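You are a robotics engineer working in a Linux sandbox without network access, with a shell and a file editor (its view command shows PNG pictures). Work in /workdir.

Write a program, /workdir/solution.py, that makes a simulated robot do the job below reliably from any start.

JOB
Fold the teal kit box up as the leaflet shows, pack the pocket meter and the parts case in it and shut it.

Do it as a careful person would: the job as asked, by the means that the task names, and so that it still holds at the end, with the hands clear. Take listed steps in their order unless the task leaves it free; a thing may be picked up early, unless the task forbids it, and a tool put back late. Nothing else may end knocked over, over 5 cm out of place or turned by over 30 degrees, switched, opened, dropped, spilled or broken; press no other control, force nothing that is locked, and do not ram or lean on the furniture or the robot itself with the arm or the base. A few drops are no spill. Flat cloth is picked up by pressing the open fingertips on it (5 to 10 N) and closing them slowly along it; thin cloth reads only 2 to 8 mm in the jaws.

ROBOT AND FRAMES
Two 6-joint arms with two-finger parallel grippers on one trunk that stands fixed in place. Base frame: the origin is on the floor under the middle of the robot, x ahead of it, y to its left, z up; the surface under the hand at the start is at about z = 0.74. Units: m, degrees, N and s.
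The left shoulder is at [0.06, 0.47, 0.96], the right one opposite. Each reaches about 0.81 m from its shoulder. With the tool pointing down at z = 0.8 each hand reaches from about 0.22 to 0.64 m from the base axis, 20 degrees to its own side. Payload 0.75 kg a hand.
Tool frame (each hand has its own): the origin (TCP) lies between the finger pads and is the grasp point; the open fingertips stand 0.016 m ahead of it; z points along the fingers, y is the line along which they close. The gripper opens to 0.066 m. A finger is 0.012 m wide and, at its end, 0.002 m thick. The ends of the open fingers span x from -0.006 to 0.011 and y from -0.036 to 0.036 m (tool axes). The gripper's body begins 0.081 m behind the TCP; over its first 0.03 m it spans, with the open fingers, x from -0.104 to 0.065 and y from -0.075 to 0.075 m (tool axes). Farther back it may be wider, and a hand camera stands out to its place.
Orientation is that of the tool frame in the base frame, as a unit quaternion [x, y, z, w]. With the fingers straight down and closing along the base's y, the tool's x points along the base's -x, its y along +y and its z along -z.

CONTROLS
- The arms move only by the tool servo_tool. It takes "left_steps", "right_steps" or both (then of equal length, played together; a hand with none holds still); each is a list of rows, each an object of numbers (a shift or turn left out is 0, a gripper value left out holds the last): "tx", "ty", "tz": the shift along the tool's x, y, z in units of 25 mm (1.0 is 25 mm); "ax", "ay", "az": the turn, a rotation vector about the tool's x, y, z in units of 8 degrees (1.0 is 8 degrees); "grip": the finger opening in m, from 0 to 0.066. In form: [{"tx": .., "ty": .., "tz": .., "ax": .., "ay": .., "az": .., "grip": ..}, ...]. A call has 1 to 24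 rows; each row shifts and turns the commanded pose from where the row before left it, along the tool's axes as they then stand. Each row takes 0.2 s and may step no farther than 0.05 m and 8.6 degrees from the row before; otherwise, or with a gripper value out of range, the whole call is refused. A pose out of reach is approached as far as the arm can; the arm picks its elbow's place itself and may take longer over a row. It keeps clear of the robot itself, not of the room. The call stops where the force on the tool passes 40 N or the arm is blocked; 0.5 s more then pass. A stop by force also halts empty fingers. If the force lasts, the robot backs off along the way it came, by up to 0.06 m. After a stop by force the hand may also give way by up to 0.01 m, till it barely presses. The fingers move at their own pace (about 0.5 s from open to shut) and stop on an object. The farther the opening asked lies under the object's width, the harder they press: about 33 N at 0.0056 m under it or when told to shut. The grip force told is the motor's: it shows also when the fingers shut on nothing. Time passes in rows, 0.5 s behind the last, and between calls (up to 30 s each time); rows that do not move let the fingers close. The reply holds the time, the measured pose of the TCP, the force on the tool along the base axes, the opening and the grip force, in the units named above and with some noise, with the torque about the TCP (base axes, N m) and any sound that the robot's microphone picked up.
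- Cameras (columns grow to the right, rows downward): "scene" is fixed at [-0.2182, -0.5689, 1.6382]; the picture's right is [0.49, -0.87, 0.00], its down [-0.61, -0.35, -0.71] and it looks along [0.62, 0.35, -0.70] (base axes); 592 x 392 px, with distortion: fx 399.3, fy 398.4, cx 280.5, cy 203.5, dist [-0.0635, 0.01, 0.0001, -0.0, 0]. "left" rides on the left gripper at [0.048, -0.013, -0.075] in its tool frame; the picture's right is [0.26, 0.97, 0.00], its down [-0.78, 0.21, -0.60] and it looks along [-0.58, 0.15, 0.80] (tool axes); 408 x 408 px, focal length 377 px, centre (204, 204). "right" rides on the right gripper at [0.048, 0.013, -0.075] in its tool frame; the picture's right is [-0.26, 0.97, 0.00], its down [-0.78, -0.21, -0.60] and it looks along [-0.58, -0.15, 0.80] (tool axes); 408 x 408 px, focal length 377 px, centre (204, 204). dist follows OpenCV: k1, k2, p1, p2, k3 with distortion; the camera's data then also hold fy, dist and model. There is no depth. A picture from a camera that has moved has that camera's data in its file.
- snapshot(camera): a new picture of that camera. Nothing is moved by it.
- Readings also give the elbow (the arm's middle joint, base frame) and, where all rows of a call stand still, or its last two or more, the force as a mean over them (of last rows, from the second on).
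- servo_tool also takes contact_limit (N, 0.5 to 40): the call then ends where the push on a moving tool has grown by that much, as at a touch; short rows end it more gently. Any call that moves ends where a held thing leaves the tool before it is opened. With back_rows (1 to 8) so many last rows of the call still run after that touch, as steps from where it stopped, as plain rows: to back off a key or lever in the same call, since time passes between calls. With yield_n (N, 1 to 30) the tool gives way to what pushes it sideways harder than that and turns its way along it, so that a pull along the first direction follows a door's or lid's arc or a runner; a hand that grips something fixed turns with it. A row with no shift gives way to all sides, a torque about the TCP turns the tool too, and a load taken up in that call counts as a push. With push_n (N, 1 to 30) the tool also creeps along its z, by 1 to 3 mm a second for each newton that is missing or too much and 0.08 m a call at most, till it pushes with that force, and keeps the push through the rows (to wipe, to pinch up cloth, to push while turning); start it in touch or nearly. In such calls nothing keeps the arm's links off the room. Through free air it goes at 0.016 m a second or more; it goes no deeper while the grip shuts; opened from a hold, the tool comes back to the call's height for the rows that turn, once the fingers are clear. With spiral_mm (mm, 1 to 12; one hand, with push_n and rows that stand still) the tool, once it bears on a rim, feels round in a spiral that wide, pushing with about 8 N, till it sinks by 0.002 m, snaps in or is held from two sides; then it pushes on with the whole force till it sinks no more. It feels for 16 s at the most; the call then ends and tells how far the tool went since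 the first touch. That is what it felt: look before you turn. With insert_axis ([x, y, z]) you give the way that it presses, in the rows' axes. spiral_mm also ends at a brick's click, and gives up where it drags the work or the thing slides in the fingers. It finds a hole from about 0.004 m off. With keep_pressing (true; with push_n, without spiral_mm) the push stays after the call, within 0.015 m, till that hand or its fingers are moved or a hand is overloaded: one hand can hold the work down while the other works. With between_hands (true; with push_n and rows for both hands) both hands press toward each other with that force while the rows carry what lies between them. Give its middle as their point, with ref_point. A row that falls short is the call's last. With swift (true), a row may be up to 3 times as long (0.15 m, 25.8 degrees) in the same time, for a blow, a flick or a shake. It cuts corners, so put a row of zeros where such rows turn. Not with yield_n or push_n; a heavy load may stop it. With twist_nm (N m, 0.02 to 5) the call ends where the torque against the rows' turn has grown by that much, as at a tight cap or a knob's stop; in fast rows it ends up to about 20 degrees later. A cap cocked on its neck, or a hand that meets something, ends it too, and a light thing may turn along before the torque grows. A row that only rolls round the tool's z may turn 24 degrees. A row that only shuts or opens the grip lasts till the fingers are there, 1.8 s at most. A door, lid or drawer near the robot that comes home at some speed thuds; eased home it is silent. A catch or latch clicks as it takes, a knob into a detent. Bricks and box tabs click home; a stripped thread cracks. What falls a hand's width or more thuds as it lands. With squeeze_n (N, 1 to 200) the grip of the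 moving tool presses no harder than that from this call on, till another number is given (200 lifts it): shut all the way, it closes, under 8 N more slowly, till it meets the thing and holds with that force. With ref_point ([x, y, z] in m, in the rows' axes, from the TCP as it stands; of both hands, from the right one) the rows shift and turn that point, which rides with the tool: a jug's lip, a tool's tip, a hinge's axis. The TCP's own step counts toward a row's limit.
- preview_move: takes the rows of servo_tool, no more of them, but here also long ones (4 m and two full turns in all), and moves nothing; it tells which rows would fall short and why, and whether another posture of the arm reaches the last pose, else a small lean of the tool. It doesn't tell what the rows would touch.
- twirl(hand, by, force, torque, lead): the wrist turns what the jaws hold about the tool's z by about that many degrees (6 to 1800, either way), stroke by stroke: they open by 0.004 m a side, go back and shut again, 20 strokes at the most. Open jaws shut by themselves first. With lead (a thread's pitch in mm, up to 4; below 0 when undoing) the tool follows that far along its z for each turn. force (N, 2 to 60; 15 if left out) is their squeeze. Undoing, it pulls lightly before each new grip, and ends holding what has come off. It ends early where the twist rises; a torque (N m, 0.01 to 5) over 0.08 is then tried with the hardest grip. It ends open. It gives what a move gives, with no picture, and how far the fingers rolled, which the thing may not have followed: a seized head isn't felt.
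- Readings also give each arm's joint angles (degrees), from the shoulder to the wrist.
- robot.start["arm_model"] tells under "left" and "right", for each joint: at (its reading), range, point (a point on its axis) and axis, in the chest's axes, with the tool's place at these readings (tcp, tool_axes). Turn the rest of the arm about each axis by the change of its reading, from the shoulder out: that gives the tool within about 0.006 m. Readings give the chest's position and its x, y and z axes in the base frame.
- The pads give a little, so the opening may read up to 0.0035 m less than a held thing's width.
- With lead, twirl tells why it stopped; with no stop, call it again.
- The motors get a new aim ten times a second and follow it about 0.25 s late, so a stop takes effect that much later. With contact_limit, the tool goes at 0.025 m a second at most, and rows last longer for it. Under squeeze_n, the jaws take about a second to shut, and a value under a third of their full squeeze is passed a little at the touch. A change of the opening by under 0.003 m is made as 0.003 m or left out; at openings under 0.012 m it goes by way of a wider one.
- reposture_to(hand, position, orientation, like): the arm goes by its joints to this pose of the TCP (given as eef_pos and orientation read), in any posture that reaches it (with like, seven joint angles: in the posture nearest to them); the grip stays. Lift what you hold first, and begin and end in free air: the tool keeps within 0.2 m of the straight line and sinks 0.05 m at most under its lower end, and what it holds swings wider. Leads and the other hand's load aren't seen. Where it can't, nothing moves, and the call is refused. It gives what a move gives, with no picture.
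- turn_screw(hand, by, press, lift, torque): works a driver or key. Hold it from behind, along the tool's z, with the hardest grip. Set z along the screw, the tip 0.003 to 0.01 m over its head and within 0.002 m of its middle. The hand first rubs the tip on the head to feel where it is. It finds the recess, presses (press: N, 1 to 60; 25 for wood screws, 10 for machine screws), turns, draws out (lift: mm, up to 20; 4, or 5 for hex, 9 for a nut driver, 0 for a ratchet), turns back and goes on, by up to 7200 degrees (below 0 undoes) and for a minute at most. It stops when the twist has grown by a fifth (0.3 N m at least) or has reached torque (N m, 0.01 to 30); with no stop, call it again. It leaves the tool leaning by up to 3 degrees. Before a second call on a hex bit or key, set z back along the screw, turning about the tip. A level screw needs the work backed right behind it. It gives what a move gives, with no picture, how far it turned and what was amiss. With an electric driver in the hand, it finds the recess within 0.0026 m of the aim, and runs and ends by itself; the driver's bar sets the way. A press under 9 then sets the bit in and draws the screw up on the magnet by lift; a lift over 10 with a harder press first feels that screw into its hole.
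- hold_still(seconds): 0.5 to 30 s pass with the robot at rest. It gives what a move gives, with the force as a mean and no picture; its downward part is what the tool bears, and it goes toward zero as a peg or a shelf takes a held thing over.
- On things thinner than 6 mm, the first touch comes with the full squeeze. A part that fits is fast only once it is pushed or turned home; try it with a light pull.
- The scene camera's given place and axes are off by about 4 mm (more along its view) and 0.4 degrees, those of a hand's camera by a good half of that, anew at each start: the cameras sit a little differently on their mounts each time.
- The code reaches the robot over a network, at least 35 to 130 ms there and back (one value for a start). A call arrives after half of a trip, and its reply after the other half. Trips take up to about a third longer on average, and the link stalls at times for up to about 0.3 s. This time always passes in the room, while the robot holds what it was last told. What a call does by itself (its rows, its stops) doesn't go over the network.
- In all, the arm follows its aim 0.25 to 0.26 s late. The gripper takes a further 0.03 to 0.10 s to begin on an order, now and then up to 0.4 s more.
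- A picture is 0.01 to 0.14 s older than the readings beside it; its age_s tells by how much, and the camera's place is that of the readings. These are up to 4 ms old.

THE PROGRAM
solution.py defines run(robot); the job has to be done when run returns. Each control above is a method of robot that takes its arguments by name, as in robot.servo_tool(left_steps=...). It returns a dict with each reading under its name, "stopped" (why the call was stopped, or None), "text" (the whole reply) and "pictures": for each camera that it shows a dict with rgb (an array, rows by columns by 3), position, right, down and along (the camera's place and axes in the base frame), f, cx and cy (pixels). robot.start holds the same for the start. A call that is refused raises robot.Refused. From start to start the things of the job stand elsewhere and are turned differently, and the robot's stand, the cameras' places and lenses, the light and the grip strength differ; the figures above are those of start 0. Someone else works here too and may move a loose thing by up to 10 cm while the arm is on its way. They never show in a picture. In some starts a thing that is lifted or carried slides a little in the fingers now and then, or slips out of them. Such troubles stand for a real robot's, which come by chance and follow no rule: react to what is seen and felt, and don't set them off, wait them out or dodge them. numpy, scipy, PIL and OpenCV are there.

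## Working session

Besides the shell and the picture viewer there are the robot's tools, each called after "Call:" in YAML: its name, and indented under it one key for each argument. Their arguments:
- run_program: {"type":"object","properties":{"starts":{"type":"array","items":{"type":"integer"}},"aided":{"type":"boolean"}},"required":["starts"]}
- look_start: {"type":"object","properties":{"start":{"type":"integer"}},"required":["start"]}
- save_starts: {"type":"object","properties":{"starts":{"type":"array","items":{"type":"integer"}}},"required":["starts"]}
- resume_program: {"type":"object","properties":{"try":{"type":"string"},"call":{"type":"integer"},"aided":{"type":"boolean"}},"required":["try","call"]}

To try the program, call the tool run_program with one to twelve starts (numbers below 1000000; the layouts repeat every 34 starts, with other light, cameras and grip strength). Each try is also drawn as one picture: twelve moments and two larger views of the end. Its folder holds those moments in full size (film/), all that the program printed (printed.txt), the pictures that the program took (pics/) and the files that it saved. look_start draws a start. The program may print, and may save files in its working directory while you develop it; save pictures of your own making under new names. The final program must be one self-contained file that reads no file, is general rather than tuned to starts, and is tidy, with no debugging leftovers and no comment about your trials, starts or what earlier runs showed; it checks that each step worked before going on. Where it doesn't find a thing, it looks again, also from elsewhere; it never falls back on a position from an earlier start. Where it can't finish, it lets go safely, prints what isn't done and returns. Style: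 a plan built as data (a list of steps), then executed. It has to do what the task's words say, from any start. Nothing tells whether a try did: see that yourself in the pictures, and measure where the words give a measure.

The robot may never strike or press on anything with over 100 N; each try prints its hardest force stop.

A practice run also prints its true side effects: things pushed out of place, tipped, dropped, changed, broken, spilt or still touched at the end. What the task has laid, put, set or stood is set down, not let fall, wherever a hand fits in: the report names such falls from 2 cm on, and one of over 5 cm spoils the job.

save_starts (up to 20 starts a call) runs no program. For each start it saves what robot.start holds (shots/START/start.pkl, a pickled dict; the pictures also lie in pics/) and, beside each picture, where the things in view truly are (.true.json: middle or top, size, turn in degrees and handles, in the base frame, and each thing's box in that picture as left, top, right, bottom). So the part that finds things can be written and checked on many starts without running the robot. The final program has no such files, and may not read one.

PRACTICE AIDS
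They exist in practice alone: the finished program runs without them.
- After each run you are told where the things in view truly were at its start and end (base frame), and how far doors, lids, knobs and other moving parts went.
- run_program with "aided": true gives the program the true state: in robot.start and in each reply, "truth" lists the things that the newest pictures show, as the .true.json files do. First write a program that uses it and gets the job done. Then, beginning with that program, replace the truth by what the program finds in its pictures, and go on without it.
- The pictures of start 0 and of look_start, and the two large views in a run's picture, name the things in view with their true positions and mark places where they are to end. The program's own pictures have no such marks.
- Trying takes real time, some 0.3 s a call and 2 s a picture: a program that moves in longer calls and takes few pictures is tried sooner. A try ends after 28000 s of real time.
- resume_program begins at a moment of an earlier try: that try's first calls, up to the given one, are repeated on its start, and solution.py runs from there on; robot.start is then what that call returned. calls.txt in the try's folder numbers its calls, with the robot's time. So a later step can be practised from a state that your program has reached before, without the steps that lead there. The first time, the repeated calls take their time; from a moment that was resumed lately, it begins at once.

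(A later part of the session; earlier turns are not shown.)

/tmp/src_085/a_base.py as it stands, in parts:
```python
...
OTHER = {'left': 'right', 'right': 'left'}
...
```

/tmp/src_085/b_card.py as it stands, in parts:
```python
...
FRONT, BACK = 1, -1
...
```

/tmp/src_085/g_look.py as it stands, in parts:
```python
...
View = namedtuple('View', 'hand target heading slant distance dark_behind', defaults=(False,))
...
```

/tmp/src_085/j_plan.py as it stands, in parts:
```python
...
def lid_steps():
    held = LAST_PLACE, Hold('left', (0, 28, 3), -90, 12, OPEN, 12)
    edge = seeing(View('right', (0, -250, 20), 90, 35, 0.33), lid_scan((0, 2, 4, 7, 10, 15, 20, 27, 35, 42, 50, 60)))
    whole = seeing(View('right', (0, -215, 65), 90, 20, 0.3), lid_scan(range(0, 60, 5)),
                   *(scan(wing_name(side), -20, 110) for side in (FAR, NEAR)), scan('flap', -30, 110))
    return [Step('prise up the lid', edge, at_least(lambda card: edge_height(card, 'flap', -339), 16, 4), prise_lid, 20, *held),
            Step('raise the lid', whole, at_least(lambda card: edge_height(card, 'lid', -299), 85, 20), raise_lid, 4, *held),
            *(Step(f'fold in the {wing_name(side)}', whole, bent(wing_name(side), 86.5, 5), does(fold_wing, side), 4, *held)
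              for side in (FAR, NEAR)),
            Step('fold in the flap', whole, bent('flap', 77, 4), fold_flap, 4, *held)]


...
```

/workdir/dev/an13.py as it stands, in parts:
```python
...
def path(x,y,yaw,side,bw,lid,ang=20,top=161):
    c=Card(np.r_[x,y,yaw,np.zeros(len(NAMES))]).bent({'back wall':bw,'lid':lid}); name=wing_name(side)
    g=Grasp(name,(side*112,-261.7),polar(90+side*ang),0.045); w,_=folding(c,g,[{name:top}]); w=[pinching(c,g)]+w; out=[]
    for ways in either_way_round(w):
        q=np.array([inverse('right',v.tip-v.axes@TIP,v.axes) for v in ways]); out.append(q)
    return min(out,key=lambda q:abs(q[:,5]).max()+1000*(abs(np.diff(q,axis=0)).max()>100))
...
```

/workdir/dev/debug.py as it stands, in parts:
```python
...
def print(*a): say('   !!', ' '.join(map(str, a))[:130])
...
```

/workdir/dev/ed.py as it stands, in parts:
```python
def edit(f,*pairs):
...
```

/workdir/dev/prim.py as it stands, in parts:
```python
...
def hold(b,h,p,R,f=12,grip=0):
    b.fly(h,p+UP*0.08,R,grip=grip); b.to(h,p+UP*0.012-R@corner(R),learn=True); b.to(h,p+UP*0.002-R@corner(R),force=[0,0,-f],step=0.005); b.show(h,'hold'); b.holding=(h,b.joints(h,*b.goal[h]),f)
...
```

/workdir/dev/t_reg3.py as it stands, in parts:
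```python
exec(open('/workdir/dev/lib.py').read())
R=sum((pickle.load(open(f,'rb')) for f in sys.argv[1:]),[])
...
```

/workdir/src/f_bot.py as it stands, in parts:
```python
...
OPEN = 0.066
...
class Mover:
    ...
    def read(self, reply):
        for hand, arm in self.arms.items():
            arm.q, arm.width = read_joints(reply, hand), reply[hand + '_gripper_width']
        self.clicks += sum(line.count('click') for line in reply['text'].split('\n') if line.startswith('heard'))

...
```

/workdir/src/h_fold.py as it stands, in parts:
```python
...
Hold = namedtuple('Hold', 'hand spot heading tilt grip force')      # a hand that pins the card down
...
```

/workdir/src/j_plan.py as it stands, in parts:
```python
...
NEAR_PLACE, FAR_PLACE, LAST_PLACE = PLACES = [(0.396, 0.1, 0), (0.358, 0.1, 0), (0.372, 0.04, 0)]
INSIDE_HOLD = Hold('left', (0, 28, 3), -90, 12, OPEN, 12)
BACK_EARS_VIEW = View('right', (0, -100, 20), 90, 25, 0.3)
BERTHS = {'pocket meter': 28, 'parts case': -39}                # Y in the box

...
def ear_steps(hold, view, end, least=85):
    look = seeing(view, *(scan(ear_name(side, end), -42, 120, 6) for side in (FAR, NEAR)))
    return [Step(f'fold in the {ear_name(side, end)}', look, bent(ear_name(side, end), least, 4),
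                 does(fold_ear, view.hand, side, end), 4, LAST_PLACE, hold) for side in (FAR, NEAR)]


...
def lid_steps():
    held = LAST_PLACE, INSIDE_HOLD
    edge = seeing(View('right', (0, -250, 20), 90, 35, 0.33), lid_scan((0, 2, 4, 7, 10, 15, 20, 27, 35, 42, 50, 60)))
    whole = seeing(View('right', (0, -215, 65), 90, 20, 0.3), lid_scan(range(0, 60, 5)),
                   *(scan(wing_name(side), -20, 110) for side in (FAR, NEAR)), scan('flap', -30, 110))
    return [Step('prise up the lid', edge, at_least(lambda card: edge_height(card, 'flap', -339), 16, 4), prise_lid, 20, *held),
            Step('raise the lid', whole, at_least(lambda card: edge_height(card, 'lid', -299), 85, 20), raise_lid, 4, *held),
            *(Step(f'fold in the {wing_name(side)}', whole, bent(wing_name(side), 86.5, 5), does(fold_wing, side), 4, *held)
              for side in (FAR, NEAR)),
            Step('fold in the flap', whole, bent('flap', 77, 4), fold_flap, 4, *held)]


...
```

```bash
cd /workdir; sed -n 60,100p dev/fake.py; time LOW=1 python3 dev/fake.py 28 0 2>&1 | tail -50
```

```text
            for q,w in zip(qs,ws):
                tcp,ax=forward(h,q)[:2]; tipz.append(min((tcp+ax@(x,s*(w/2+0.002),0.016))[2] for x in (-0.006,0.011) for s in (-1,1))); b=hull(h,q,w)[4:]; b=b[np.linalg.norm(b[:,:3]-tcp,axis=1)>0.07]; bodyz.append((b[:,2]-b[:,3]).min())
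            t,b=(min(tipz)-TABLE)*1000,(min(bodyz)-TABLE)*1000; k=int(np.argmin(tipz))
            if t<9 or b<20: print('  %-28s %-22s tip %.1f lean %.0f body %.0f'%(text[:28],'/'.join([f.name for f in __import__('traceback').extract_stack() if f.name not in ('run','play','<lambda>','<module>')][-2:]),t,np.degrees(np.arccos(-forward(h,qs[k]).axes[2,2])),b))
    _play(self,paths,joints,**kw)
Mover.play=play
_route=Mover.route
def route(self,h,g):
    r=_route(self,h,g)
    if r[0]<-0.004: print('      %s route %s %.0f'%(text,h,r[0]*1000))
    return r
Mover.route=route
for k in map(int,sys.argv[2:]):
    print('== start',k); T={}
    for f in glob.glob(f'/workdir/shots/{k}/pics/*.true.json'):
        t=json.load(open(f)); T.update({x['name']:x for x in t['things']})
    robot=Fake(k); bot=Worker(robot); b=T['teal kit box']; bot.card=bot.card.placed((*b['centre'][:2],(b['yaw']+360)%360-180))
    for n,d in (('pocket meter',(0.4,0.45,0)),('parts case',(0.45,-0.4,0))): bot.items[n]=np.array((*T[n]['centre'][:2],T[n]['yaw']) if n in T else d)
    def look_for(self,name):
        place=self.items[name][:2]; hand='left' if place[1]>0 else 'right'; self.home(OTHER[hand]); reach=place-shoulder(hand)[:2]
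        self.view(hand,np.r_[place,TABLE],np.degrees(np.arctan2(reach[1],reach[0])),np.interp(np.linalg.norm(reach),[0.35,0.6],[5,25]),0.3)
    Worker.look_for=look_for
    for i,step in enumerate(PLAN[:int(sys.argv[1])+1]):
        text=f'{i} {step.text}'
        try:
            if i==0:
                for h in HANDS: bot.home(h)
                qs={h:[] for h in HANDS}
                for v in CALIBRATION_VIEWS:
                    bot.home(OTHER[v.hand])
                    try: qs[v.hand].append(bot.card_view(v,qs[v.hand]).q)
                    except Trouble as e: print('      view',v,e)
                bot.calibrated=True; continue
            def see():
                for c in step.look.__closure__:
                    if c.cell_contents is _look: c.cell_contents=look
                    if getattr(c.cell_contents,'__name__','')=='look_for': c.cell_contents=look_for
                step.look(bot)
            see()
            if not pinned(bot,step.hold): pin(bot,step.hold); see()
            if step.miss(bot)>1:
  18 prise up the front        press_on/move          tip 8.4 lean 40 body 26
  18 prise up the front        pin/press_on           tip -1.6 lean 40 body 16
  18 prise up the front        approach/move          tip 4.7 lean 9 body 65
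  18 prise up the front        prise_front/prise      tip -3.3 lean 9 body 57
  18 prise up the front        prise_front/prise      tip -3.8 lean 9 body 57
  18 prise up the front        prise_front/prise      tip -6.8 lean 9 body 54
  19 roll the front over the e approach/move          tip 3.1 lean 45 body 24
  19 roll the front over the e roll_front             tip 2.5 lean 0 body 24
  19 roll the front over the e roll_front/seat_front  tip 2.0 lean 0 body 80
  19 roll the front over the e roll_front/seat_front  tip 3.0 lean 0 body 81
  19 roll the front over the e roll_front/seat_front  tip 3.0 lean 0 body 81
  19 roll the front over the e roll_front/seat_front  tip 6.0 lean 0 body 84
  19 roll the front over the e roll_front/seat_front  tip 6.0 lean 0 body 84
  19 roll the front over the e roll_front/seat_front  tip 2.0 lean 0 body 80
  19 roll the front over the e roll_front/seat_front  tip 3.0 lean 0 body 81
  19 roll the front over the e roll_front/seat_front  tip 3.0 lean 0 body 81
  19 roll the front over the e roll_front/seat_front  tip 6.0 lean 0 body 84
  19 roll the front over the e roll_front/seat_front  tip 6.0 lean 0 body 84
  19 roll the front over the e roll_front/seat_front  tip 2.0 lean 0 body 80
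  19 roll the front over the e roll_front/seat_front  tip 3.0 lean 0 body 81
  19 roll the front over the e roll_front/seat_front  tip 3.0 lean 0 body 81
  19 roll the front over the e roll_front/seat_front  tip 6.0 lean 0 body 84
  19 roll the front over the e roll_front/seat_front  tip 6.0 lean 0 body 84
  19 roll the front over the e roll_front/seat_front  tip 2.0 lean 0 body 80
  19 roll the front over the e roll_front/seat_front  tip 3.0 lean 0 body 81
  19 roll the front over the e roll_front/seat_front  tip 3.0 lean 0 body 81
  19 roll the front over the e roll_front/seat_front  tip 6.0 lean 0 body 84
  19 roll the front over the e roll_front/seat_front  tip 6.0 lean 0 body 84
  19 roll the front over the e roll_front/seat_front  tip 2.0 lean 0 body 80
  19 roll the front over the e roll_front/seat_front  tip 3.0 lean 0 body 81
  19 roll the front over the e roll_front/seat_front  tip 3.0 lean 0 body 81
  19 roll the front over the e roll_front/seat_front  tip 6.0 lean 0 body 84
  19 roll the front over the e roll_front/seat_front  tip 6.0 lean 0 body 84
  19 roll the front over the e roll_front/seat_front  tip 6.0 lean 0 body 84
  20 lock the front            release/rise           tip 3.4 lean 40 body 21
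  21 fold in the far back ear  pin/press_on           tip 0.4 lean 12 body 60
  23 prise up the lid          approach/move          tip 4.7 lean 9 body 65
  23 prise up the lid          prise_lid/prise        tip -3.3 lean 9 body 57
  23 prise up the lid          prise_lid/prise        tip -3.8 lean 9 body 57
  23 prise up the lid          prise_lid/prise        tip -6.8 lean 9 body 54
  24 raise the lid             approach/move          tip 6.1 lean 45 body 40
  24 raise the lid             raise_lid/bend         tip 6.1 lean 45 body 40
      25 fold in the far wing tight right -2 (-2, 'joint', (11, 42, 71, 48, 85, 170)) ['bend', 'approach', 'fly'] [ 0.499 -0.213  0.879]
      26 fold in the near wing tight right -9 (-10, 'joint', (50, -3, 144, 83, 7, 10)) ['fold_wing', 'bend', 'run'] [ 0.318 -0.175  0.858]
  28 pack the pocket meter     release/rise           tip 5.4 lean 12 body 65
  28 pack the pocket meter     carry/move             tip 5.5 lean 0 body 69
  28 pack the pocket meter     pack/carry             tip 5.5 lean 0 body 69
  28 pack the pocket meter     carry/move             tip 8.0 lean 0 body 71
  28 pack the pocket meter     pack/carry             tip 8.5 lean 0 body 72
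   time 888 calls 282
real	0m5.742s
user	0m5.806s
sys	0m0.069s
```

```bash
cd /workdir; sed -n 100,120p dev/fake.py; sed "s/if step.miss(bot)>1:/if i in (21,22): bot.card=bot.card.bent({'far back ear':74,'near back ear':74})\n            if step.miss(bot)>1:/" dev/fake.py > /tmp/fake2.py; python3 /tmp/fake2.py 23 0 2>&1 | tail
```

```text
            if step.miss(bot)>1:
                was=dict(bot.items); step.act(bot)
                if 'way' in text: print('   ',text,*[np.round(d[step.text[8:-15]],2) for d in (was,bot.items)],step.miss(bot))
            if 'roll' in text: bot.clicks=0
        except Trouble as e: print('   TROUBLE',text,e)
    print('   time',round(robot.t),'calls',robot.n)
== start 0
    3 put the pocket meter out of the way [ 0.44  0.3  27.  ] [0.52 0.38 0.  ] 0
      option (-48, 'other', (50, 60, 43, 0, 75, -90)) jump 8.851056940863202
      option (-40, 'other', (48, 52, 58, 0, 68, 32)) jump 7.112524125164583
   TROUBLE 21 fold in the far back ear the right hand has no room for a move
      option (-36, 'other', (58, 40, 84, -2, 54, -103)) jump 353.69536124812214
      option (-48, 'other', (61, 45, 73, -2, 59, 17)) jump 6.615097700091454
   TROUBLE 22 fold in the near back ear the right hand has no room for a move
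   time 735 calls 238
```

```bash
cd /workdir; for h in "-90, 15" "-90, 30" "-90, 40" "-75, 35"; do python3 - "$h" <<'P'
import sys,re
s=open('/workdir/src/j_plan.py').read()
s=re.sub(r"\*ear_steps\((INSIDE_HOLD|Hold\('left', \(0, 83[^\n]*?OPEN, 10\)), BACK_EARS_VIEW, BACK, 83\)","*ear_steps(Hold('left', (0, 83, 52), %s, OPEN, 10), BACK_EARS_VIEW, BACK, 83)"%sys.argv[1],s)
open('/workdir/src/j_plan.py','w').write(s)
P
echo "$h"; python3 /tmp/fake2.py 22 0 2>&1 | tail -n +3; done; grep -n "ear_steps" src/j_plan.py
```

```text
-90, 15
      21 fold in the far back ear tight right -8 (-8, 'joint', (49, 70, 24, 0, 85, 121)) ['fold_ear', 'bend', 'run'] [ 0.447 -0.007  0.765]
      21 fold in the far back ear tight right -3 (-3, 'joint', (50, 67, 29, 0, 82, 115)) ['fold_ear', 'bend', 'run'] [ 0.421 -0.04   0.82 ]
      22 fold in the near back ear tight right -19 (-19, 'other', (61, 45, 73, -2, 59, 17)) ['fold_ear', 'bend', 'run'] [ 0.296 -0.007  0.765]
      22 fold in the near back ear tight right -19 (-19, 'other', (61, 45, 73, -2, 59, 17)) ['fold_ear', 'bend', 'run'] [ 0.321 -0.04   0.821]
   time 767 calls 243
-90, 30
      21 fold in the far back ear tight right -8 (-8, 'joint', (49, 70, 24, 0, 85, 121)) ['fold_ear', 'bend', 'run'] [ 0.447 -0.007  0.765]
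      21 fold in the far back ear tight right -3 (-3, 'joint', (50, 67, 29, 0, 82, 115)) ['fold_ear', 'bend', 'run'] [ 0.421 -0.04   0.82 ]
   time 766 calls 243
-90, 40
      21 fold in the far back ear tight right -8 (-8, 'joint', (49, 70, 24, 0, 85, 121)) ['fold_ear', 'bend', 'run'] [ 0.447 -0.007  0.765]
      21 fold in the far back ear tight right -3 (-3, 'joint', (50, 67, 29, 0, 82, 115)) ['fold_ear', 'bend', 'run'] [ 0.421 -0.04   0.82 ]
   time 767 calls 243
-75, 35
      21 fold in the far back ear tight right -8 (-8, 'joint', (49, 70, 24, 0, 85, 121)) ['fold_ear', 'bend', 'run'] [ 0.447 -0.007  0.765]
      21 fold in the far back ear tight right -3 (-3, 'joint', (50, 67, 29, 0, 82, 115)) ['fold_ear', 'bend', 'run'] [ 0.421 -0.04   0.82 ]
   time 766 calls 243
58:def ear_steps(hold, view, end, least=85):
114:        *ear_steps(Hold('right', (0, -200, 3), 60, 15, OPEN, 10), View('left', (0, 100, 20), -90, 25, 0.3), FRONT),
115:        *ear_steps(Hold('left', (0, 165, 3), -60, 15, OPEN, 10), BACK_EARS_VIEW, BACK),
117:        *ear_steps(Hold('left', (0, 83, 52), -75, 35, OPEN, 10), BACK_EARS_VIEW, BACK, 83),
```

```bash
cd /workdir; python3 - <<'P'
import sys; sys.path.insert(0,'/workdir/dev')
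from ed import edit
edit('j_plan.py',("""INSIDE_HOLD = Hold('left', (0, 28, 3), -90, 12, OPEN, 12)
BACK_EARS_VIEW = View('right', (0, -100, 20), 90, 25, 0.3)
""",""),("held = LAST_PLACE, INSIDE_HOLD","held = LAST_PLACE, Hold('left', (0, 28, 3), -90, 12, OPEN, 12)"),
("""def ear_steps(hold, view, end, least=85):
""","""def ear_steps(end, hold, least=85):
    view = View(OTHER[hold.hand], (0, end * 100, 20), end * -90, 25, 0.3)
"""),
("*ear_steps(Hold('right', (0, -200, 3), 60, 15, OPEN, 10), View('left', (0, 100, 20), -90, 25, 0.3), FRONT),","*ear_steps(FRONT, Hold('right', (0, -200, 3), 60, 15, OPEN, 10)),"),
("*ear_steps(Hold('left', (0, 165, 3), -60, 15, OPEN, 10), BACK_EARS_VIEW, BACK),","*ear_steps(BACK, Hold('left', (0, 165, 3), -60, 15, OPEN, 10)),"),
("*ear_steps(Hold('left', (0, 83, 52), -75, 35, OPEN, 10), BACK_EARS_VIEW, BACK, 83),","*ear_steps(BACK, Hold('left', (0, 83, 52), -75, 35, OPEN, 10), 83),         # again, if they have been pushed out"))
P
echo "{}" > dev/opt.txt; ./res 085_start1069 300; ./mk
```

```text
21 start 838.5
1948 solution.py
```

Call:
resume_program:
  try: "085_start1069"
  call: 300
  aided: true

```text
start 1069: the program ran to its end; ended at 1278 s after 155 calls; force stops 1, the hardest at 40 N; side effects: none; picture: runs/090_start1069/film.png
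truly, at the start (base frame, m): teal kit box middle [0.398, 0.018, 0.741], turned 156.0 degrees; pocket meter middle [0.366, 0.356, 0.748], turned 156.0 degrees; teal kit box inside top [0.398, 0.017, 0.743], turned 156.0 degrees; parts case middle [0.478, -0.325, 0.748], turned -111.0 degrees; teal kit box back wall middle [0.353, -0.083, 0.741], turned to -0.0 degrees (shut 90.0, open 0.0); teal kit box right front ear middle [0.343, 0.166, 0.741], turned to -0.0 degrees (shut 90.0, open 0.0); teal kit box lid middle [0.309, -0.18, 0.741], turned to -0.0 degrees (shut 90.0, open 0.0); teal kit box wall top middle [0.455, 0.145, 0.741], turned to -0.0 degrees (shut 90.0, open 0.0); teal kit box inner wall middle [0.467, 0.17, 0.741], turned to -0.0 degrees (shut 90.0, open 0.0); teal kit box front wall middle [0.444, 0.12, 0.741], turned to -0.0 degrees (shut 90.0, open 0.0); teal kit box left back ear middle [0.454, -0.128, 0.741], turned to 0.0 degrees (shut 90.0, open 0.0); teal kit box left lid wing middle [0.4, -0.224, 0.741], turned to 0.0 degrees (shut 90.0, open 0.0); teal kit box lid flap middle [0.268, -0.273, 0.741], turned to 0.0 degrees (shut 90.0, open 0.0); teal kit box left side middle [0.5, -0.028, 0.741], turned to 0.0 degrees (shut 90.0, open 0.0); teal kit box left front ear middle [0.546, 0.075, 0.741], turned to -0.0 degrees (shut 90.0, open 0.0); orange pulley middle [0.401, 0.525, 0.762], turned 180.0 degrees
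truly, at the end (base frame, m): teal kit box middle [0.365, 0.059, 0.741], turned 177.0 degrees; pocket meter middle [0.364, 0.09, 0.751], turned -93.0 degrees; teal kit box inside top [0.365, 0.057, 0.743], turned 177.0 degrees; parts case middle [0.362, 0.02, 0.751], turned -93.0 degrees; teal kit box wall top middle [0.37, 0.142, 0.791], turned to 85.6 degrees (shut 90.0, open 0.0); teal kit box front wall middle [0.37, 0.146, 0.766], turned to 89.4 degrees (shut 90.0, open 0.0); teal kit box inner wall middle [0.37, 0.138, 0.767], turned to 93.5 degrees (shut 90.0, open 0.0); orange pulley middle [0.401, 0.525, 0.762], turned 180.0 degrees; pulley rest middle [0.4, 0.525, 0.745], turned -90.0 degrees; teal kit box lid middle [0.365, 0.052, 0.792], turned to 91.7 degrees (shut 90.0, open 0.0); teal kit box right lid wing middle [0.283, 0.06, 0.773], turned to 88.6 degrees (shut 90.0, open 0.0); teal kit box right side middle [0.279, 0.063, 0.766], turned to 89.5 degrees (shut 90.0, open 0.0); blue thumb nut middle [0.35, 0.61, 0.747], turned -90.0 degrees; teal kit box back wall middle [0.361, -0.029, 0.766], turned to 87.3 degrees (shut 90.0, open 0.0); teal kit box left side middle [0.452, 0.054, 0.766], turned to 89.5 degrees (shut 90.0, open 0.0); teal kit box right back ear middle [0.302, -0.021, 0.766], turned to 89.4 degrees (shut 90.0, open 0.0)
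truly, parts that move: teal kit box back wall turns from 90 (shut) to 0 (open) degrees: -0 at the start, -1.4 to 90.5 on the way, 87.3 at the end; teal kit box right front ear turns from 90 (shut) to 0 (open) degrees: -0 at the start, -24.6 to 152.8 on the way, 89.6 at the end; teal kit box lid turns from 90 (shut) to 0 (open) degrees: -0 at the start, -2.3 to 92.3 on the way, 91.7 at the end; teal kit box wall top turns from 90 (shut) to 0 (open) degrees: -0 at the start, -0.2 to 98.1 on the way, 85.6 at the end; teal kit box inner wall turns from 90 (shut) to 0 (open) degrees: -0 at the start, -1.3 to 109.5 on the way, 93.5 at the end; teal kit box front wall turns from 90 (shut) to 0 (open) degrees: -0 at the start, -1.3 to 90.6 on the way, 89.4 at the end; teal kit box left back ear turns from 90 (shut) to 0 (open) degrees: 0 at the start, -27.9 to 151.6 on the way, 90.5 at the end; teal kit box left lid wing turns from 90 (shut) to 0 (open) degrees: 0 at the start, 0 to 147.5 on the way, 88 at the end
```

```bash
cd /workdir; cut -c1-200 runs/090_start1069/out.txt
```

```text
21 #300 838s fold in the far back ear
   look #303 0.93 pose [361 54] -0.8 err [-2.2 -2.3] -0.8 fw=89 wt=91/86 iw=90/93 fs=90? ffe=89? fbe=74 ns=90? nfe=91/90 nbe=74
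   look #309 0.92 pose [360 54] -0.8 err [-2.5 -1.9] -0.8 fw=89 wt=91/86 iw=90/93 fs=90 ffe=89 fbe=74 ns=90 nfe=91/90 nbe=74
   act #309
   look #317 0.91 pose [366 59] -4.1 err [-2.2 -2.4] -0.1 fw=89 wt=91/86 iw=90/93 fs=90 ffe=89 fbe=91 ns=90 nfe=91/90 nbe=74
22 #317 885s fold in the near back ear
   act #317
   look #325 0.91 pose [364 58] -3.7 err [-2.8 -2.2] -0.7 fw=89 wt=91/86 iw=90/93 fs=90 ffe=89 fbe=90 ns=90 nfe=91? nbe=91
23 #325 912s prise up the lid
   look #327 0.97 pose [363 57] -3.7 err [-3.7 -3.0] -0.7 fw=89 wt=91/86 iw=90/93 fs=91 ffe=89 fbe=91 ns=90 nfe=91? nbe=91
   look #334 0.97 pose [363 57] -3.8 err [-2.6 -2.0] -0.8 fw=90 wt=92/86 iw=90/93 fs=91/90 ffe=89 fbe=91 ns=90 nfe=91/90 nbe=91
   act #334
   look #342 0.97 pose [363 56] -3.5 err [-3.2 -4.1] -0.5 fw=90 wt=92/86 iw=90/93 lid=3 fs=91/90 ffe=89 fbe=91 ns=90 nfe=91? nbe=91
   act #342
   look #350 0.92 pose [362 57] -3.2 err [-3.6 -4.0] -0.2 fw=90 wt=92/86 iw=90/93 bw=4 lid=4 fs=91 ffe=89 fbe=91 ns=90 nfe=91? nbe=91
24 #350 961s raise the lid
   look #352 0.96 pose [363 58] -3.2 err [-2.9 -3.4] -0.2 fw=90 wt=92/86 iw=90/93 bw=3 lid=4 fs=91 ffe=89 fbe=91 ns=91/89 nfe=91? nbe=91
   act #352
   look #361 0.91 pose [363 58] -2.7 err [-3.1 -2.5] -0.7 fw=90 wt=92/86 iw=90/93 bw=33 lid=10 fs=91/89 ffe=89 fbe=91 ns=91/89 nfe=91? nbe=91
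25 #361 998s fold in the far wing
   act #361
   look #369 0.95 pose [362 59] -2.8 err [-4.0 -3.0] -0.8 fw=90 wt=92/86 iw=90/93 bw=33 lid=4 fl=-2/-4 fs=91/89 fwg=90/88 ffe=89 fbe=91 ns=91/89 nfe=91? nbe=91
26 #369 1034s fold in the near wing
   act #369
   look #377 0.98 pose [361 58] -3.6 err [-3.8 -3.7] -0.6 fw=90 wt=92/86 iw=90/93 bw=30/32 lid=7/3 fl=-8/-6 fs=91/89 fwg=89 ffe=89 fbe=91 ns=91/89 nwg=91? nfe=91? nbe=91
27 #377 1070s fold in the flap
   act #377
   look #385 0.97 pose [362 59] -3.5 err [-3.2 -1.9] -0.5 fw=90 wt=92/86 iw=90/93 bw=9 lid=7/5 fl=79/81 fs=91 fwg=90? ffe=89 fbe=90 ns=91/89 nwg=91/89 nfe=91? nbe=91
28 #385 1101s pack the pocket meter
   look #389 0.95 pose [361 60] -3.5 err [-4.2 -1.1] -0.5 fw=88/89 wt=91/86 iw=90/93 bw=8? lid=6 fl=79/81 fs=91 fwg=90/88 ffe=89 fbe=91 ns=90 nwg=91/89 nfe=91? nbe=90
   found pocket meter #391 [520 373] 0 err [-2.3 -2.6] 0 z 0.748 tilt 0
   act #391
   look #406 0.95 pose [361 61] -3.7 err [-4.3 -2.2] -0.7 fw=87/89 wt=91/86 iw=90/93 bw=9? lid=6/5 fl=79/81 fs=90 fwg=91/88 ffe=89 fbe=91 ns=90 nwg=91/89 nfe=91? nbe=90
   found pocket meter #408 [360 90] 86 err [-4.3 -3.1] -1 z 0.751 tilt 0
29 #408 1138s pack the parts case
   look #410 0.97 pose [361 61] -3.7 err [-4.0 -2.2] -0.7 fw=87/89 wt=91/86 iw=90/93 bw=9? lid=6/5 fl=79/81 fs=90 fwg=91/88 ffe=89 fbe=91 ns=90 nwg=91/89 nfe=91? nbe=90
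   found parts case #413 [500 -357] 1 err [-7.3 -3.7] 1 z 0.748 tilt 0
   act #413
   look #430 0.95 pose [361 61] -3.6 err [-4.3 -2.2] -0.6 fw=87/89 wt=91/86 iw=90/93 bw=9? lid=6/5 fl=79/81 fs=91 fwg=91/88 ffe=89 fbe=91 ns=90 nwg=91/89 nfe=91? nbe=90
   found parts case #432 [359 20] 84 err [-2.3 -3.6] -2 z 0.751 tilt 0
30 #432 1182s shut the lid
   look #435 0.87 pose [364 60] -3.7 err [-1.4 -3.0] -0.7 fw=88 wt=91/86 iw=90/93 bw=6? lid=9/5 fl=79/81 fs=92? fwg=91? ffe=89 fbe=91? ns=87/89 nwg=88 nfe=91? nbe=89
   act #435
   look #438 0.98 pose [361 58] -3.6 err [-4.3 -4.6] -0.6 fw=89 wt=91/86 iw=90/93 bw=6? lid=9/5 fl=79/81 fs=90 fwg=91/88 ffe=89 fbe=91 ns=89 nwg=88 nfe=91? nbe=91
   look #454 0.94 pose [365 58] -3.5 err [-0.1 -1.4] -0.5 fw=90 wt=92/86 iw=90/94 bw=88 lid=90/92 fl=90/88 fs=92? fwg=90? ffe=89 fbe=91? ns=87/90 nwg=90 nfe=91? nbe=91
   !! The box is folded, packed and shut.
end #455 1278s real 689s cpu 26s
```

```bash
cd /workdir; rm -f dev/opt.txt; ./mk; python3 -c "print(1088%34)"
```

```text
1948 solution.py
0
```

Call:
run_program:
  starts: [1088,1090,1092,1094,1096,1098,1100,1102,1104,1105,1106,1108]
  aided: true

```text
start 1088: the program ran to its end; ended at 1142 s after 396 calls; force stops 0; side effects: none; picture: runs/091_start1088/film.png
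truly, at the start (base frame, m): teal kit box middle [0.414, -0.004, 0.742], turned 169.0 degrees; pocket meter middle [0.435, 0.295, 0.748], turned 27.0 degrees; teal kit box inside top [0.413, -0.005, 0.743], turned 169.0 degrees; parts case middle [0.573, -0.283, 0.748], turned -154.0 degrees; teal kit box right front ear middle [0.326, 0.128, 0.742], turned to 0.0 degrees (shut 90.0, open 0.0); teal kit box right side middle [0.304, 0.017, 0.742], turned to -0.0 degrees (shut 90.0, open 0.0); teal kit box front wall middle [0.434, 0.106, 0.742], turned to 0.0 degrees (shut 90.0, open 0.0); teal kit box wall top middle [0.44, 0.133, 0.742], turned to 0.0 degrees (shut 90.0, open 0.0); teal kit box inner wall middle [0.445, 0.16, 0.742], turned to 0.0 degrees (shut 90.0, open 0.0); teal kit box right back ear middle [0.284, -0.092, 0.742], turned to -0.0 degrees (shut 90.0, open 0.0); parts holder middle [0.58, -0.86, 0.75], turned -90.0 degrees; teal kit box back wall middle [0.393, -0.113, 0.742], turned to -0.1 degrees (shut 90.0, open 0.0); teal kit box left front ear middle [0.544, 0.086, 0.742], turned to 0.0 degrees (shut 90.0, open 0.0); teal kit box left side middle [0.523, -0.025, 0.742], turned to -0.0 degrees (shut 90.0, open 0.0); teal kit box right lid wing middle [0.273, -0.201, 0.741], turned to 0.0 degrees (shut 90.0, open 0.0)
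truly, at the end (base frame, m): teal kit box middle [0.367, 0.048, 0.741], turned 178.0 degrees; pocket meter middle [0.369, 0.078, 0.751], turned 88.0 degrees; teal kit box inside top [0.367, 0.047, 0.743], turned 178.0 degrees; parts case middle [0.365, 0.01, 0.751], turned 88.0 degrees; orange pulley middle [0.351, 0.475, 0.762], turned 180.0 degrees; pulley rest middle [0.35, 0.475, 0.745], turned -90.0 degrees; teal kit box wall top middle [0.371, 0.132, 0.791], turned to 88.6 degrees (shut 90.0, open 0.0); teal kit box front wall middle [0.371, 0.135, 0.766], turned to 89.4 degrees (shut 90.0, open 0.0); teal kit box lid middle [0.367, 0.044, 0.787], turned to 92.0 degrees (shut 90.0, open 0.0); teal kit box right side middle [0.281, 0.052, 0.766], turned to 89.5 degrees (shut 90.0, open 0.0); teal kit box back wall middle [0.364, -0.038, 0.766], turned to 90.3 degrees (shut 90.0, open 0.0); teal kit box right back ear middle [0.305, -0.032, 0.766], turned to 89.8 degrees (shut 90.0, open 0.0); teal kit box left back ear middle [0.423, -0.037, 0.766], turned to 89.8 degrees (shut 90.0, open 0.0); teal kit box left side middle [0.454, 0.045, 0.766], turned to 89.5 degrees (shut 90.0, open 0.0)
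truly, parts that move: teal kit box right front ear turns from 90 (shut) to 0 (open) degrees: 0 at the start, -27.9 to 153.1 on the way, 89.6 at the end; teal kit box right side turns from 90 (shut) to 0 (open) degrees: -0 at the start, -0 to 146.3 on the way, 89.5 at the end; teal kit box front wall turns from 90 (shut) to 0 (open) degrees: 0 at the start, -1.9 to 90.6 on the way, 89.4 at the end; teal kit box wall top turns from 90 (shut) to 0 (open) degrees: 0 at the start, -0.1 to 98.1 on the way, 88.6 at the end; teal kit box inner wall turns from 90 (shut) to 0 (open) degrees: 0 at the start, 0 to 109.2 on the way, 90.6 at the end; teal kit box right back ear turns from 90 (shut) to 0 (open) degrees: -0 at the start, -27.9 to 153.2 on the way, 89.8 at the end; teal kit box back wall turns from 90 (shut) to 0 (open) degrees: -0.1 at the start, -2.4 to 90.5 on the way, 90.3 at the end; teal kit box left front ear turns from 90 (shut) to 0 (open) degrees: 0 at the start, -28 to 149.7 on the way, 89.6 at the end

start 1090: the program ran to its end; ended at 1180 s after 417 calls; force stops 0; side effects: none; picture: runs/091_start1090/film.png
truly, at the start (base frame, m): teal kit box middle [0.425, -0.064, 0.741], turned 157.0 degrees; pocket meter middle [0.312, 0.273, 0.748], turned 66.0 degrees; teal kit box inside top [0.424, -0.065, 0.743], turned 157.0 degrees; parts case middle [0.357, -0.4, 0.751], turned -47.0 degrees; teal kit box lid middle [0.339, -0.264, 0.742], turned to 0.0 degrees (shut 90.0, open 0.0); teal kit box back wall middle [0.381, -0.166, 0.741], turned to -0.0 degrees (shut 90.0, open 0.0); teal kit box right lid wing middle [0.245, -0.227, 0.742], turned to -0.0 degrees (shut 90.0, open 0.0); teal kit box left lid wing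 middle [0.431, -0.306, 0.742], turned to 0.0 degrees (shut 90.0, open 0.0); teal kit box lid flap middle [0.3, -0.357, 0.741], turned to -0.0 degrees (shut 90.0, open 0.0); teal kit box right back ear middle [0.279, -0.122, 0.741], turned to 0.0 degrees (shut 90.0, open 0.0); teal kit box right front ear middle [0.367, 0.083, 0.742], turned to -0.0 degrees (shut 90.0, open 0.0); teal kit box right side middle [0.322, -0.02, 0.742], turned to -0.0 degrees (shut 90.0, open 0.0); teal kit box left back ear middle [0.483, -0.209, 0.741], turned to 0.0 degrees (shut 90.0, open 0.0); teal kit box front wall middle [0.468, 0.038, 0.741], turned to -0.0 degrees (shut 90.0, open 0.0); teal kit box wall top middle [0.479, 0.064, 0.741], turned to -0.0 degrees (shut 90.0, open 0.0); teal kit box left side middle [0.527, -0.108, 0.741], turned to 0.0 degrees (shut 90.0, open 0.0)
truly, at the end (base frame, m): teal kit box middle [0.365, 0.037, 0.741], turned -179.0 degrees; pocket meter middle [0.362, 0.068, 0.751], turned -89.0 degrees; teal kit box inside top [0.365, 0.035, 0.743], turned -179.0 degrees; parts case middle [0.366, -0.003, 0.751], turned -89.0 degrees; orange pulley middle [0.351, 0.475, 0.762], turned 180.0 degrees; pulley rest middle [0.35, 0.475, 0.745], turned -90.0 degrees; teal kit box wall top middle [0.363, 0.12, 0.791], turned to 89.7 degrees (shut 90.0, open 0.0); teal kit box front wall middle [0.363, 0.124, 0.766], turned to 89.4 degrees (shut 90.0, open 0.0); teal kit box back wall middle [0.366, -0.051, 0.766], turned to 87.3 degrees (shut 90.0, open 0.0); teal kit box right back ear middle [0.307, -0.048, 0.766], turned to 89.4 degrees (shut 90.0, open 0.0); teal kit box lid middle [0.365, 0.03, 0.792], turned to 91.7 degrees (shut 90.0, open 0.0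); teal kit box right lid wing middle [0.282, 0.032, 0.773], turned to 88.7 degrees (shut 90.0, open 0.0); teal kit box right side middle [0.278, 0.035, 0.766], turned to 89.5 degrees (shut 90.0, open 0.0); teal kit box left back ear middle [0.425, -0.046, 0.766], turned to 89.4 degrees (shut 90.0, open 0.0); teal kit box left side middle [0.451, 0.038, 0.766], turned to 89.6 degrees (shut 90.0, open 0.0)
truly, parts that move: teal kit box lid turns from 90 (shut) to 0 (open) degrees: 0 at the start, -0.4 to 92.1 on the way, 91.7 at the end; teal kit box back wall turns from 90 (shut) to 0 (open) degrees: -0 at the start, -1.2 to 90.5 on the way, 87.3 at the end; teal kit box right lid wing turns from 90 (shut) to 0 (open) degrees: -0 at the start, -0 to 149.1 on the way, 88.7 at the end; teal kit box left lid wing turns from 90 (shut) to 0 (open) degrees: 0 at the start, 0 to 149.2 on the way, 88.8 at the end; teal kit box lid flap turns from 90 (shut) to 0 (open) degrees: -0 at the start, -18.7 to 136 on the way, 87.8 at the end; teal kit box right back ear turns from 90 (shut) to 0 (open) degrees: 0 at the start, -21.7 to 152.6 on the way, 89.4 at the end; teal kit box right front ear turns from 90 (shut) to 0 (open) degrees: -0 at the start, -21.7 to 152.1 on the way, 89.6 at the end; teal kit box right side turns from 90 (shut) to 0 (open) degrees: -0 at the start, -0 to 143.9 on the way, 89.5 at the end

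start 1092: the program ran to its end; ended at 1156 s after 398 calls; force stops 0; side effects: none; picture: runs/091_start1092/film.png
truly, at the start (base frame, m): teal kit box middle [0.385, 0.005, 0.742], turned 153.0 degrees; pocket meter middle [0.395, 0.318, 0.748], turned 79.0 degrees; teal kit box inside top [0.384, 0.003, 0.743], turned 153.0 degrees; parts case middle [0.532, -0.318, 0.748], turned 147.0 degrees; teal kit box right front ear middle [0.337, 0.155, 0.742], turned to 0.0 degrees (shut 90.0, open 0.0); teal kit box right side middle [0.286, 0.055, 0.742], turned to -0.0 degrees (shut 90.0, open 0.0); teal kit box front wall middle [0.435, 0.104, 0.742], turned to 0.0 degrees (shut 90.0, open 0.0); teal kit box wall top middle [0.448, 0.128, 0.742], turned to 0.0 degrees (shut 90.0, open 0.0); teal kit box inner wall middle [0.461, 0.153, 0.742], turned to 0.0 degrees (shut 90.0, open 0.0); teal kit box right back ear middle [0.235, -0.043, 0.742], turned to -0.0 degrees (shut 90.0, open 0.0); teal kit box lid middle [0.285, -0.189, 0.741], turned to 0.1 degrees (shut 90.0, open 0.0); teal kit box back wall middle [0.334, -0.094, 0.742], turned to -0.1 degrees (shut 90.0, open 0.0); teal kit box left front ear middle [0.535, 0.054, 0.742], turned to 0.0 degrees (shut 90.0, open 0.0); teal kit box left lid wing middle [0.374, -0.238, 0.741], turned to 0.0 degrees (shut 90.0, open 0.0); teal kit box left side middle [0.484, -0.046, 0.742], turned to -0.0 degrees (shut 90.0, open 0.0); teal kit box left back ear middle [0.433, -0.145, 0.742], turned to -0.0 degrees (shut 90.0, open 0.0)
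truly, at the end (base frame, m): teal kit box middle [0.374, 0.042, 0.741], turned -179.0 degrees; pocket meter middle [0.371, 0.073, 0.751], turned -89.0 degrees; teal kit box inside top [0.374, 0.041, 0.743], turned -179.0 degrees; parts case middle [0.373, -0.001, 0.751], turned 91.0 degrees; orange pulley middle [0.401, 0.475, 0.762], turned 180.0 degrees; pulley rest middle [0.4, 0.475, 0.745], turned -90.0 degrees; teal kit box wall top middle [0.373, 0.126, 0.791], turned to 88.6 degrees (shut 90.0, open 0.0); teal kit box front wall middle [0.373, 0.129, 0.766], turned to 89.4 degrees (shut 90.0, open 0.0); teal kit box lid middle [0.374, 0.038, 0.787], turned to 92.0 degrees (shut 90.0, open 0.0); teal kit box back wall middle [0.375, -0.044, 0.766], turned to 90.3 degrees (shut 90.0, open 0.0); teal kit box right back ear middle [0.316, -0.041, 0.766], turned to 89.8 degrees (shut 90.0, open 0.0); white bearing post middle [0.511, 0.567, 0.773], turned -90.0 degrees; teal kit box right side middle [0.287, 0.041, 0.766], turned to 89.5 degrees (shut 90.0, open 0.0); teal kit box left back ear middle [0.434, -0.04, 0.766], turned to 89.8 degrees (shut 90.0, open 0.0); motor parts holder middle [0.475, 0.595, 0.75], turned -90.0 degrees; teal kit box left side middle [0.461, 0.043, 0.766], turned to 89.5 degrees (shut 90.0, open 0.0)
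truly, parts that move: teal kit box right front ear turns from 90 (shut) to 0 (open) degrees: 0 at the start, -27.9 to 153.2 on the way, 89.6 at the end; teal kit box right side turns from 90 (shut) to 0 (open) degrees: -0 at the start, -0 to 146.6 on the way, 89.5 at the end; teal kit box front wall turns from 90 (shut) to 0 (open) degrees: 0 at the start, -1.3 to 90.6 on the way, 89.4 at the end; teal kit box wall top turns from 90 (shut) to 0 (open) degrees: 0 at the start, -0.3 to 97.8 on the way, 88.6 at the end; teal kit box inner wall turns from 90 (shut) to 0 (open) degrees: 0 at the start, -0.3 to 110.2 on the way, 90.6 at the end; teal kit box right back ear turns from 90 (shut) to 0 (open) degrees: -0 at the start, -27.9 to 150.7 on the way, 89.8 at the end; teal kit box lid turns from 90 (shut) to 0 (open) degrees: 0.1 at the start, -2.7 to 92 on the way, 92 at the end; teal kit box back wall turns from 90 (shut) to 0 (open) degrees: -0.1 at the start, -0.8 to 90.5 on the way, 90.3 at the end

start 1094: the program ran to its end; ended at 1158 s after 412 calls; force stops 0; side effects: none; picture: runs/091_start1094/film.png
truly, at the start (base frame, m): teal kit box middle [0.382, -0.029, 0.741], turned -169.0 degrees; pocket meter middle [0.553, 0.288, 0.748], turned -118.0 degrees; teal kit box inside top [0.382, -0.03, 0.743], turned -169.0 degrees; parts case middle [0.375, -0.41, 0.75], turned -45.0 degrees; teal kit box wall top middle [0.356, 0.108, 0.741], turned to 0.0 degrees (shut 90.0, open 0.0); teal kit box front wall middle [0.361, 0.081, 0.741], turned to 0.0 degrees (shut 90.0, open 0.0); teal kit box inner wall middle [0.351, 0.135, 0.741], turned to 0.0 degrees (shut 90.0, open 0.0); teal kit box right front ear middle [0.252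, 0.061, 0.742], turned to 0.0 degrees (shut 90.0, open 0.0); teal kit box lid middle [0.422, -0.242, 0.742], turned to 0.0 degrees (shut 90.0, open 0.0); teal kit box right lid wing middle [0.323, -0.264, 0.742], turned to 0.0 degrees (shut 90.0, open 0.0); teal kit box lid flap middle [0.441, -0.342, 0.741], turned to -0.0 degrees (shut 90.0, open 0.0); teal kit box left front ear middle [0.47, 0.103, 0.741], turned to -0.0 degrees (shut 90.0, open 0.0); teal kit box back wall middle [0.402, -0.138, 0.741], turned to -0.0 degrees (shut 90.0, open 0.0); teal kit box left lid wing middle [0.522, -0.226, 0.742], turned to -0.0 degrees (shut 90.0, open 0.0); teal kit box right side middle [0.272, -0.049, 0.741], turned to 0.0 degrees (shut 90.0, open 0.0); teal kit box left side middle [0.491, -0.008, 0.741], turned to -0.0 degrees (shut 90.0, open 0.0)
truly, at the end (base frame, m): teal kit box middle [0.36, 0.037, 0.741], turned 178.0 degrees; pocket meter middle [0.357, 0.067, 0.751], turned 88.0 degrees; teal kit box inside top [0.36, 0.036, 0.743], turned 178.0 degrees; parts case middle [0.352, -0.006, 0.751], turned -91.0 degrees; orange pulley middle [0.401, 0.475, 0.762], turned 180.0 degrees; pulley rest middle [0.4, 0.475, 0.745], turned -90.0 degrees; teal kit box wall top middle [0.363, 0.121, 0.791], turned to 89.3 degrees (shut 90.0, open 0.0); teal kit box front wall middle [0.363, 0.124, 0.766], turned to 89.4 degrees (shut 90.0, open 0.0); blue thumb nut middle [0.35, 0.56, 0.747], turned -90.0 degrees; teal kit box back wall middle [0.358, -0.05, 0.766], turned to 87.3 degrees (shut 90.0, open 0.0); teal kit box right back ear middle [0.299, -0.044, 0.766], turned to 89.4 degrees (shut 90.0, open 0.0); white bearing post middle [0.511, 0.567, 0.773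], turned -90.0 degrees; teal kit box lid middle [0.36, 0.03, 0.792], turned to 91.6 degrees (shut 90.0, open 0.0); teal kit box left back ear middle [0.417, -0.048, 0.766], turned to 89.4 degrees (shut 90.0, open 0.0); teal kit box right lid wing middle [0.278, 0.036, 0.773], turned to 88.4 degrees (shut 90.0, open 0.0); teal kit box right side middle [0.274, 0.04, 0.766], turned to 89.5 degrees (shut 90.0, open 0.0)
truly, parts that move: teal kit box wall top turns from 90 (shut) to 0 (open) degrees: 0 at the start, -0.2 to 98.1 on the way, 89.3 at the end; teal kit box front wall turns from 90 (shut) to 0 (open) degrees: 0 at the start, -1.5 to 90.5 on the way, 89.4 at the end; teal kit box inner wall turns from 90 (shut) to 0 (open) degrees: 0 at the start, 0 to 109.1 on the way, 89.9 at the end; teal kit box right front ear turns from 90 (shut) to 0 (open) degrees: 0 at the start, -27.9 to 153.2 on the way, 89.6 at the end; teal kit box lid turns from 90 (shut) to 0 (open) degrees: 0 at the start, -0.2 to 92.1 on the way, 91.6 at the end; teal kit box right lid wing turns from 90 (shut) to 0 (open) degrees: 0 at the start, 0 to 148.7 on the way, 88.4 at the end; teal kit box lid flap turns from 90 (shut) to 0 (open) degrees: -0 at the start, -18.6 to 136.5 on the way, 87.9 at the end; teal kit box left front ear turns from 90 (shut) to 0 (open) degrees: -0 at the start, -30.9 to 149.3 on the way, 89.6 at the end

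start 1096: the program ran to its end; ended at 1251 s after 449 calls; force stops 0; side effects: none; picture: runs/091_start1096/film.png
truly, at the start (base frame, m): teal kit box middle [0.393, 0.009, 0.741], turned -155.0 degrees; pocket meter middle [0.495, 0.344, 0.748], turned 0.0 degrees; teal kit box inside top [0.394, 0.008, 0.743], turned -155.0 degrees; parts case middle [0.341, -0.35, 0.748], turned -139.0 degrees; teal kit box wall top middle [0.334, 0.135, 0.741], turned to -0.0 degrees (shut 90.0, open 0.0); teal kit box inner wall middle [0.322, 0.16, 0.741], turned to 0.0 degrees (shut 90.0, open 0.0); teal kit box front wall middle [0.346, 0.11, 0.741], turned to -0.0 degrees (shut 90.0, open 0.0); teal kit box right front ear middle [0.245, 0.064, 0.741], turned to -0.0 degrees (shut 90.0, open 0.0); teal kit box left front ear middle [0.446, 0.158, 0.741], turned to -0.0 degrees (shut 90.0, open 0.0); teal kit box right back ear middle [0.34, -0.138, 0.741], turned to 0.0 degrees (shut 90.0, open 0.0); teal kit box right side middle [0.292, -0.038, 0.741], turned to 0.0 degrees (shut 90.0, open 0.0); teal kit box back wall middle [0.44, -0.091, 0.741], turned to -0.0 degrees (shut 90.0, open 0.0); teal kit box right lid wing middle [0.395, -0.233, 0.741], turned to 0.0 degrees (shut 90.0, open 0.0); teal kit box left side middle [0.494, 0.057, 0.741], turned to 0.0 degrees (shut 90.0, open 0.0); teal kit box lid middle [0.485, -0.187, 0.741], turned to 0.0 degrees (shut 90.0, open 0.0); teal kit box left back ear middle [0.54, -0.044, 0.741], turned to 0.0 degrees (shut 90.0, open 0.0)
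truly, at the end (base frame, m): teal kit box middle [0.37, 0.043, 0.741], turned -179.0 degrees; pocket meter middle [0.369, 0.075, 0.751], turned -90.0 degrees; teal kit box inside top [0.37, 0.042, 0.743], turned -179.0 degrees; parts case middle [0.37, 0.01, 0.751], turned -89.0 degrees; teal kit box wall top middle [0.369, 0.127, 0.791], turned to 89.9 degrees (shut 90.0, open 0.0); orange pulley middle [0.401, 0.525, 0.762], turned 180.0 degrees; teal kit box front wall middle [0.369, 0.13, 0.766], turned to 89.4 degrees (shut 90.0, open 0.0); pulley rest middle [0.4, 0.525, 0.745], turned -90.0 degrees; teal kit box back wall middle [0.371, -0.044, 0.766], turned to 87.4 degrees (shut 90.0, open 0.0); teal kit box right back ear middle [0.312, -0.041, 0.766], turned to 89.6 degrees (shut 90.0, open 0.0); teal kit box lid middle [0.37, 0.036, 0.791], turned to 91.9 degrees (shut 90.0, open 0.0); teal kit box right lid wing middle [0.288, 0.039, 0.772], turned to 89.3 degrees (shut 90.0, open 0.0); teal kit box right side middle [0.283, 0.043, 0.766], turned to 89.6 degrees (shut 90.0, open 0.0); teal kit box left back ear middle [0.43, -0.039, 0.766], turned to 89.6 degrees (shut 90.0, open 0.0); teal kit box left side middle [0.457, 0.044, 0.766], turned to 89.5 degrees (shut 90.0, open 0.0); motor parts holder middle [0.475, 0.645, 0.75], turned -90.0 degrees
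truly, parts that move: teal kit box wall top turns from 90 (shut) to 0 (open) degrees: -0 at the start, -0.3 to 97.2 on the way, 89.9 at the end; teal kit box inner wall turns from 90 (shut) to 0 (open) degrees: 0 at the start, -1.6 to 109.3 on the way, 89.3 at the end; teal kit box front wall turns from 90 (shut) to 0 (open) degrees: -0 at the start, -1.3 to 90.6 on the way, 89.4 at the end; teal kit box right front ear turns from 90 (shut) to 0 (open) degrees: -0 at the start, -27.9 to 153.2 on the way, 89.6 at the end; teal kit box left front ear turns from 90 (shut) to 0 (open) degrees: -0 at the start, -27.9 to 149.8 on the way, 89.6 at the end; teal kit box right back ear turns from 90 (shut) to 0 (open) degrees: 0 at the start, -27.9 to 152.7 on the way, 89.6 at the end; teal kit box right side turns from 90 (shut) to 0 (open) degrees: 0 at the start, 0 to 146.2 on the way, 89.6 at the end; teal kit box back wall turns from 90 (shut) to 0 (open) degrees: -0 at the start, -2.2 to 90.5 on the way, 87.4 at the end

start 1098: the program ran to its end; ended at 1226 s after 415 calls; force stops 0; side effects: none; picture: runs/091_start1098/film.png
truly, at the start (base frame, m): teal kit box middle [0.385, 0.093, 0.741], turned 151.0 degrees; pocket meter middle [0.499, 0.487, 0.748], turned 151.0 degrees; teal kit box inside top [0.384, 0.091, 0.743], turned 151.0 degrees; parts case middle [0.465, -0.24, 0.748], turned 11.0 degrees; teal kit box right front ear middle [0.343, 0.245, 0.741], turned to -0.0 degrees (shut 90.0, open 0.0); teal kit box wall top middle [0.453, 0.214, 0.741], turned to -0.0 degrees (shut 90.0, open 0.0); teal kit box front wall middle [0.44, 0.189, 0.741], turned to -0.0 degrees (shut 90.0, open 0.0); teal kit box inner wall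 middle [0.467, 0.238, 0.741], turned to -0.0 degrees (shut 90.0, open 0.0); teal kit box right side middle [0.288, 0.147, 0.741], turned to 0.0 degrees (shut 90.0, open 0.0); teal kit box lid middle [0.278, -0.097, 0.741], turned to -0.0 degrees (shut 90.0, open 0.0); teal kit box left lid wing middle [0.364, -0.149, 0.741], turned to 0.0 degrees (shut 90.0, open 0.0); teal kit box back wall middle [0.33, -0.004, 0.741], turned to -0.0 degrees (shut 90.0, open 0.0); teal kit box left back ear middle [0.427, -0.058, 0.741], turned to 0.0 degrees (shut 90.0, open 0.0); teal kit box lid flap middle [0.228, -0.185, 0.741], turned to 0.0 degrees (shut 90.0, open 0.0); teal kit box right lid wing middle [0.188, -0.05, 0.741], turned to 0.0 degrees (shut 90.0, open 0.0); teal kit box left front ear middle [0.537, 0.136, 0.741], turned to -0.0 degrees (shut 90.0, open 0.0)
truly, at the end (base frame, m): teal kit box middle [0.369, 0.04, 0.741], turned 179.0 degrees; pocket meter middle [0.37, 0.071, 0.751], turned 89.0 degrees; teal kit box inside top [0.369, 0.038, 0.743], turned 179.0 degrees; parts case middle [0.367, 0.003, 0.751], turned -92.0 degrees; teal kit box wall top middle [0.37, 0.124, 0.791], turned to 87.0 degrees (shut 90.0, open 0.0); teal kit box front wall middle [0.37, 0.127, 0.766], turned to 89.4 degrees (shut 90.0, open 0.0); teal kit box inner wall middle [0.37, 0.12, 0.767], turned to 92.2 degrees (shut 90.0, open 0.0); teal kit box back wall middle [0.367, -0.046, 0.766], turned to 90.4 degrees (shut 90.0, open 0.0); teal kit box right back ear middle [0.308, -0.042, 0.766], turned to 90.2 degrees (shut 90.0, open 0.0); teal kit box lid middle [0.369, 0.035, 0.787], turned to 91.9 degrees (shut 90.0, open 0.0); teal kit box right side middle [0.282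, 0.041, 0.766], turned to 89.5 degrees (shut 90.0, open 0.0); teal kit box left back ear middle [0.427, -0.044, 0.766], turned to 90.2 degrees (shut 90.0, open 0.0); orange pulley middle [0.401, 0.625, 0.762], turned 180.0 degrees; pulley rest middle [0.4, 0.625, 0.745], turned -90.0 degrees; teal kit box left lid wing middle [0.451, 0.037, 0.768], turned to 87.9 degrees (shut 90.0, open 0.0); teal kit box left side middle [0.455, 0.039, 0.766], turned to 89.5 degrees (shut 90.0, open 0.0)
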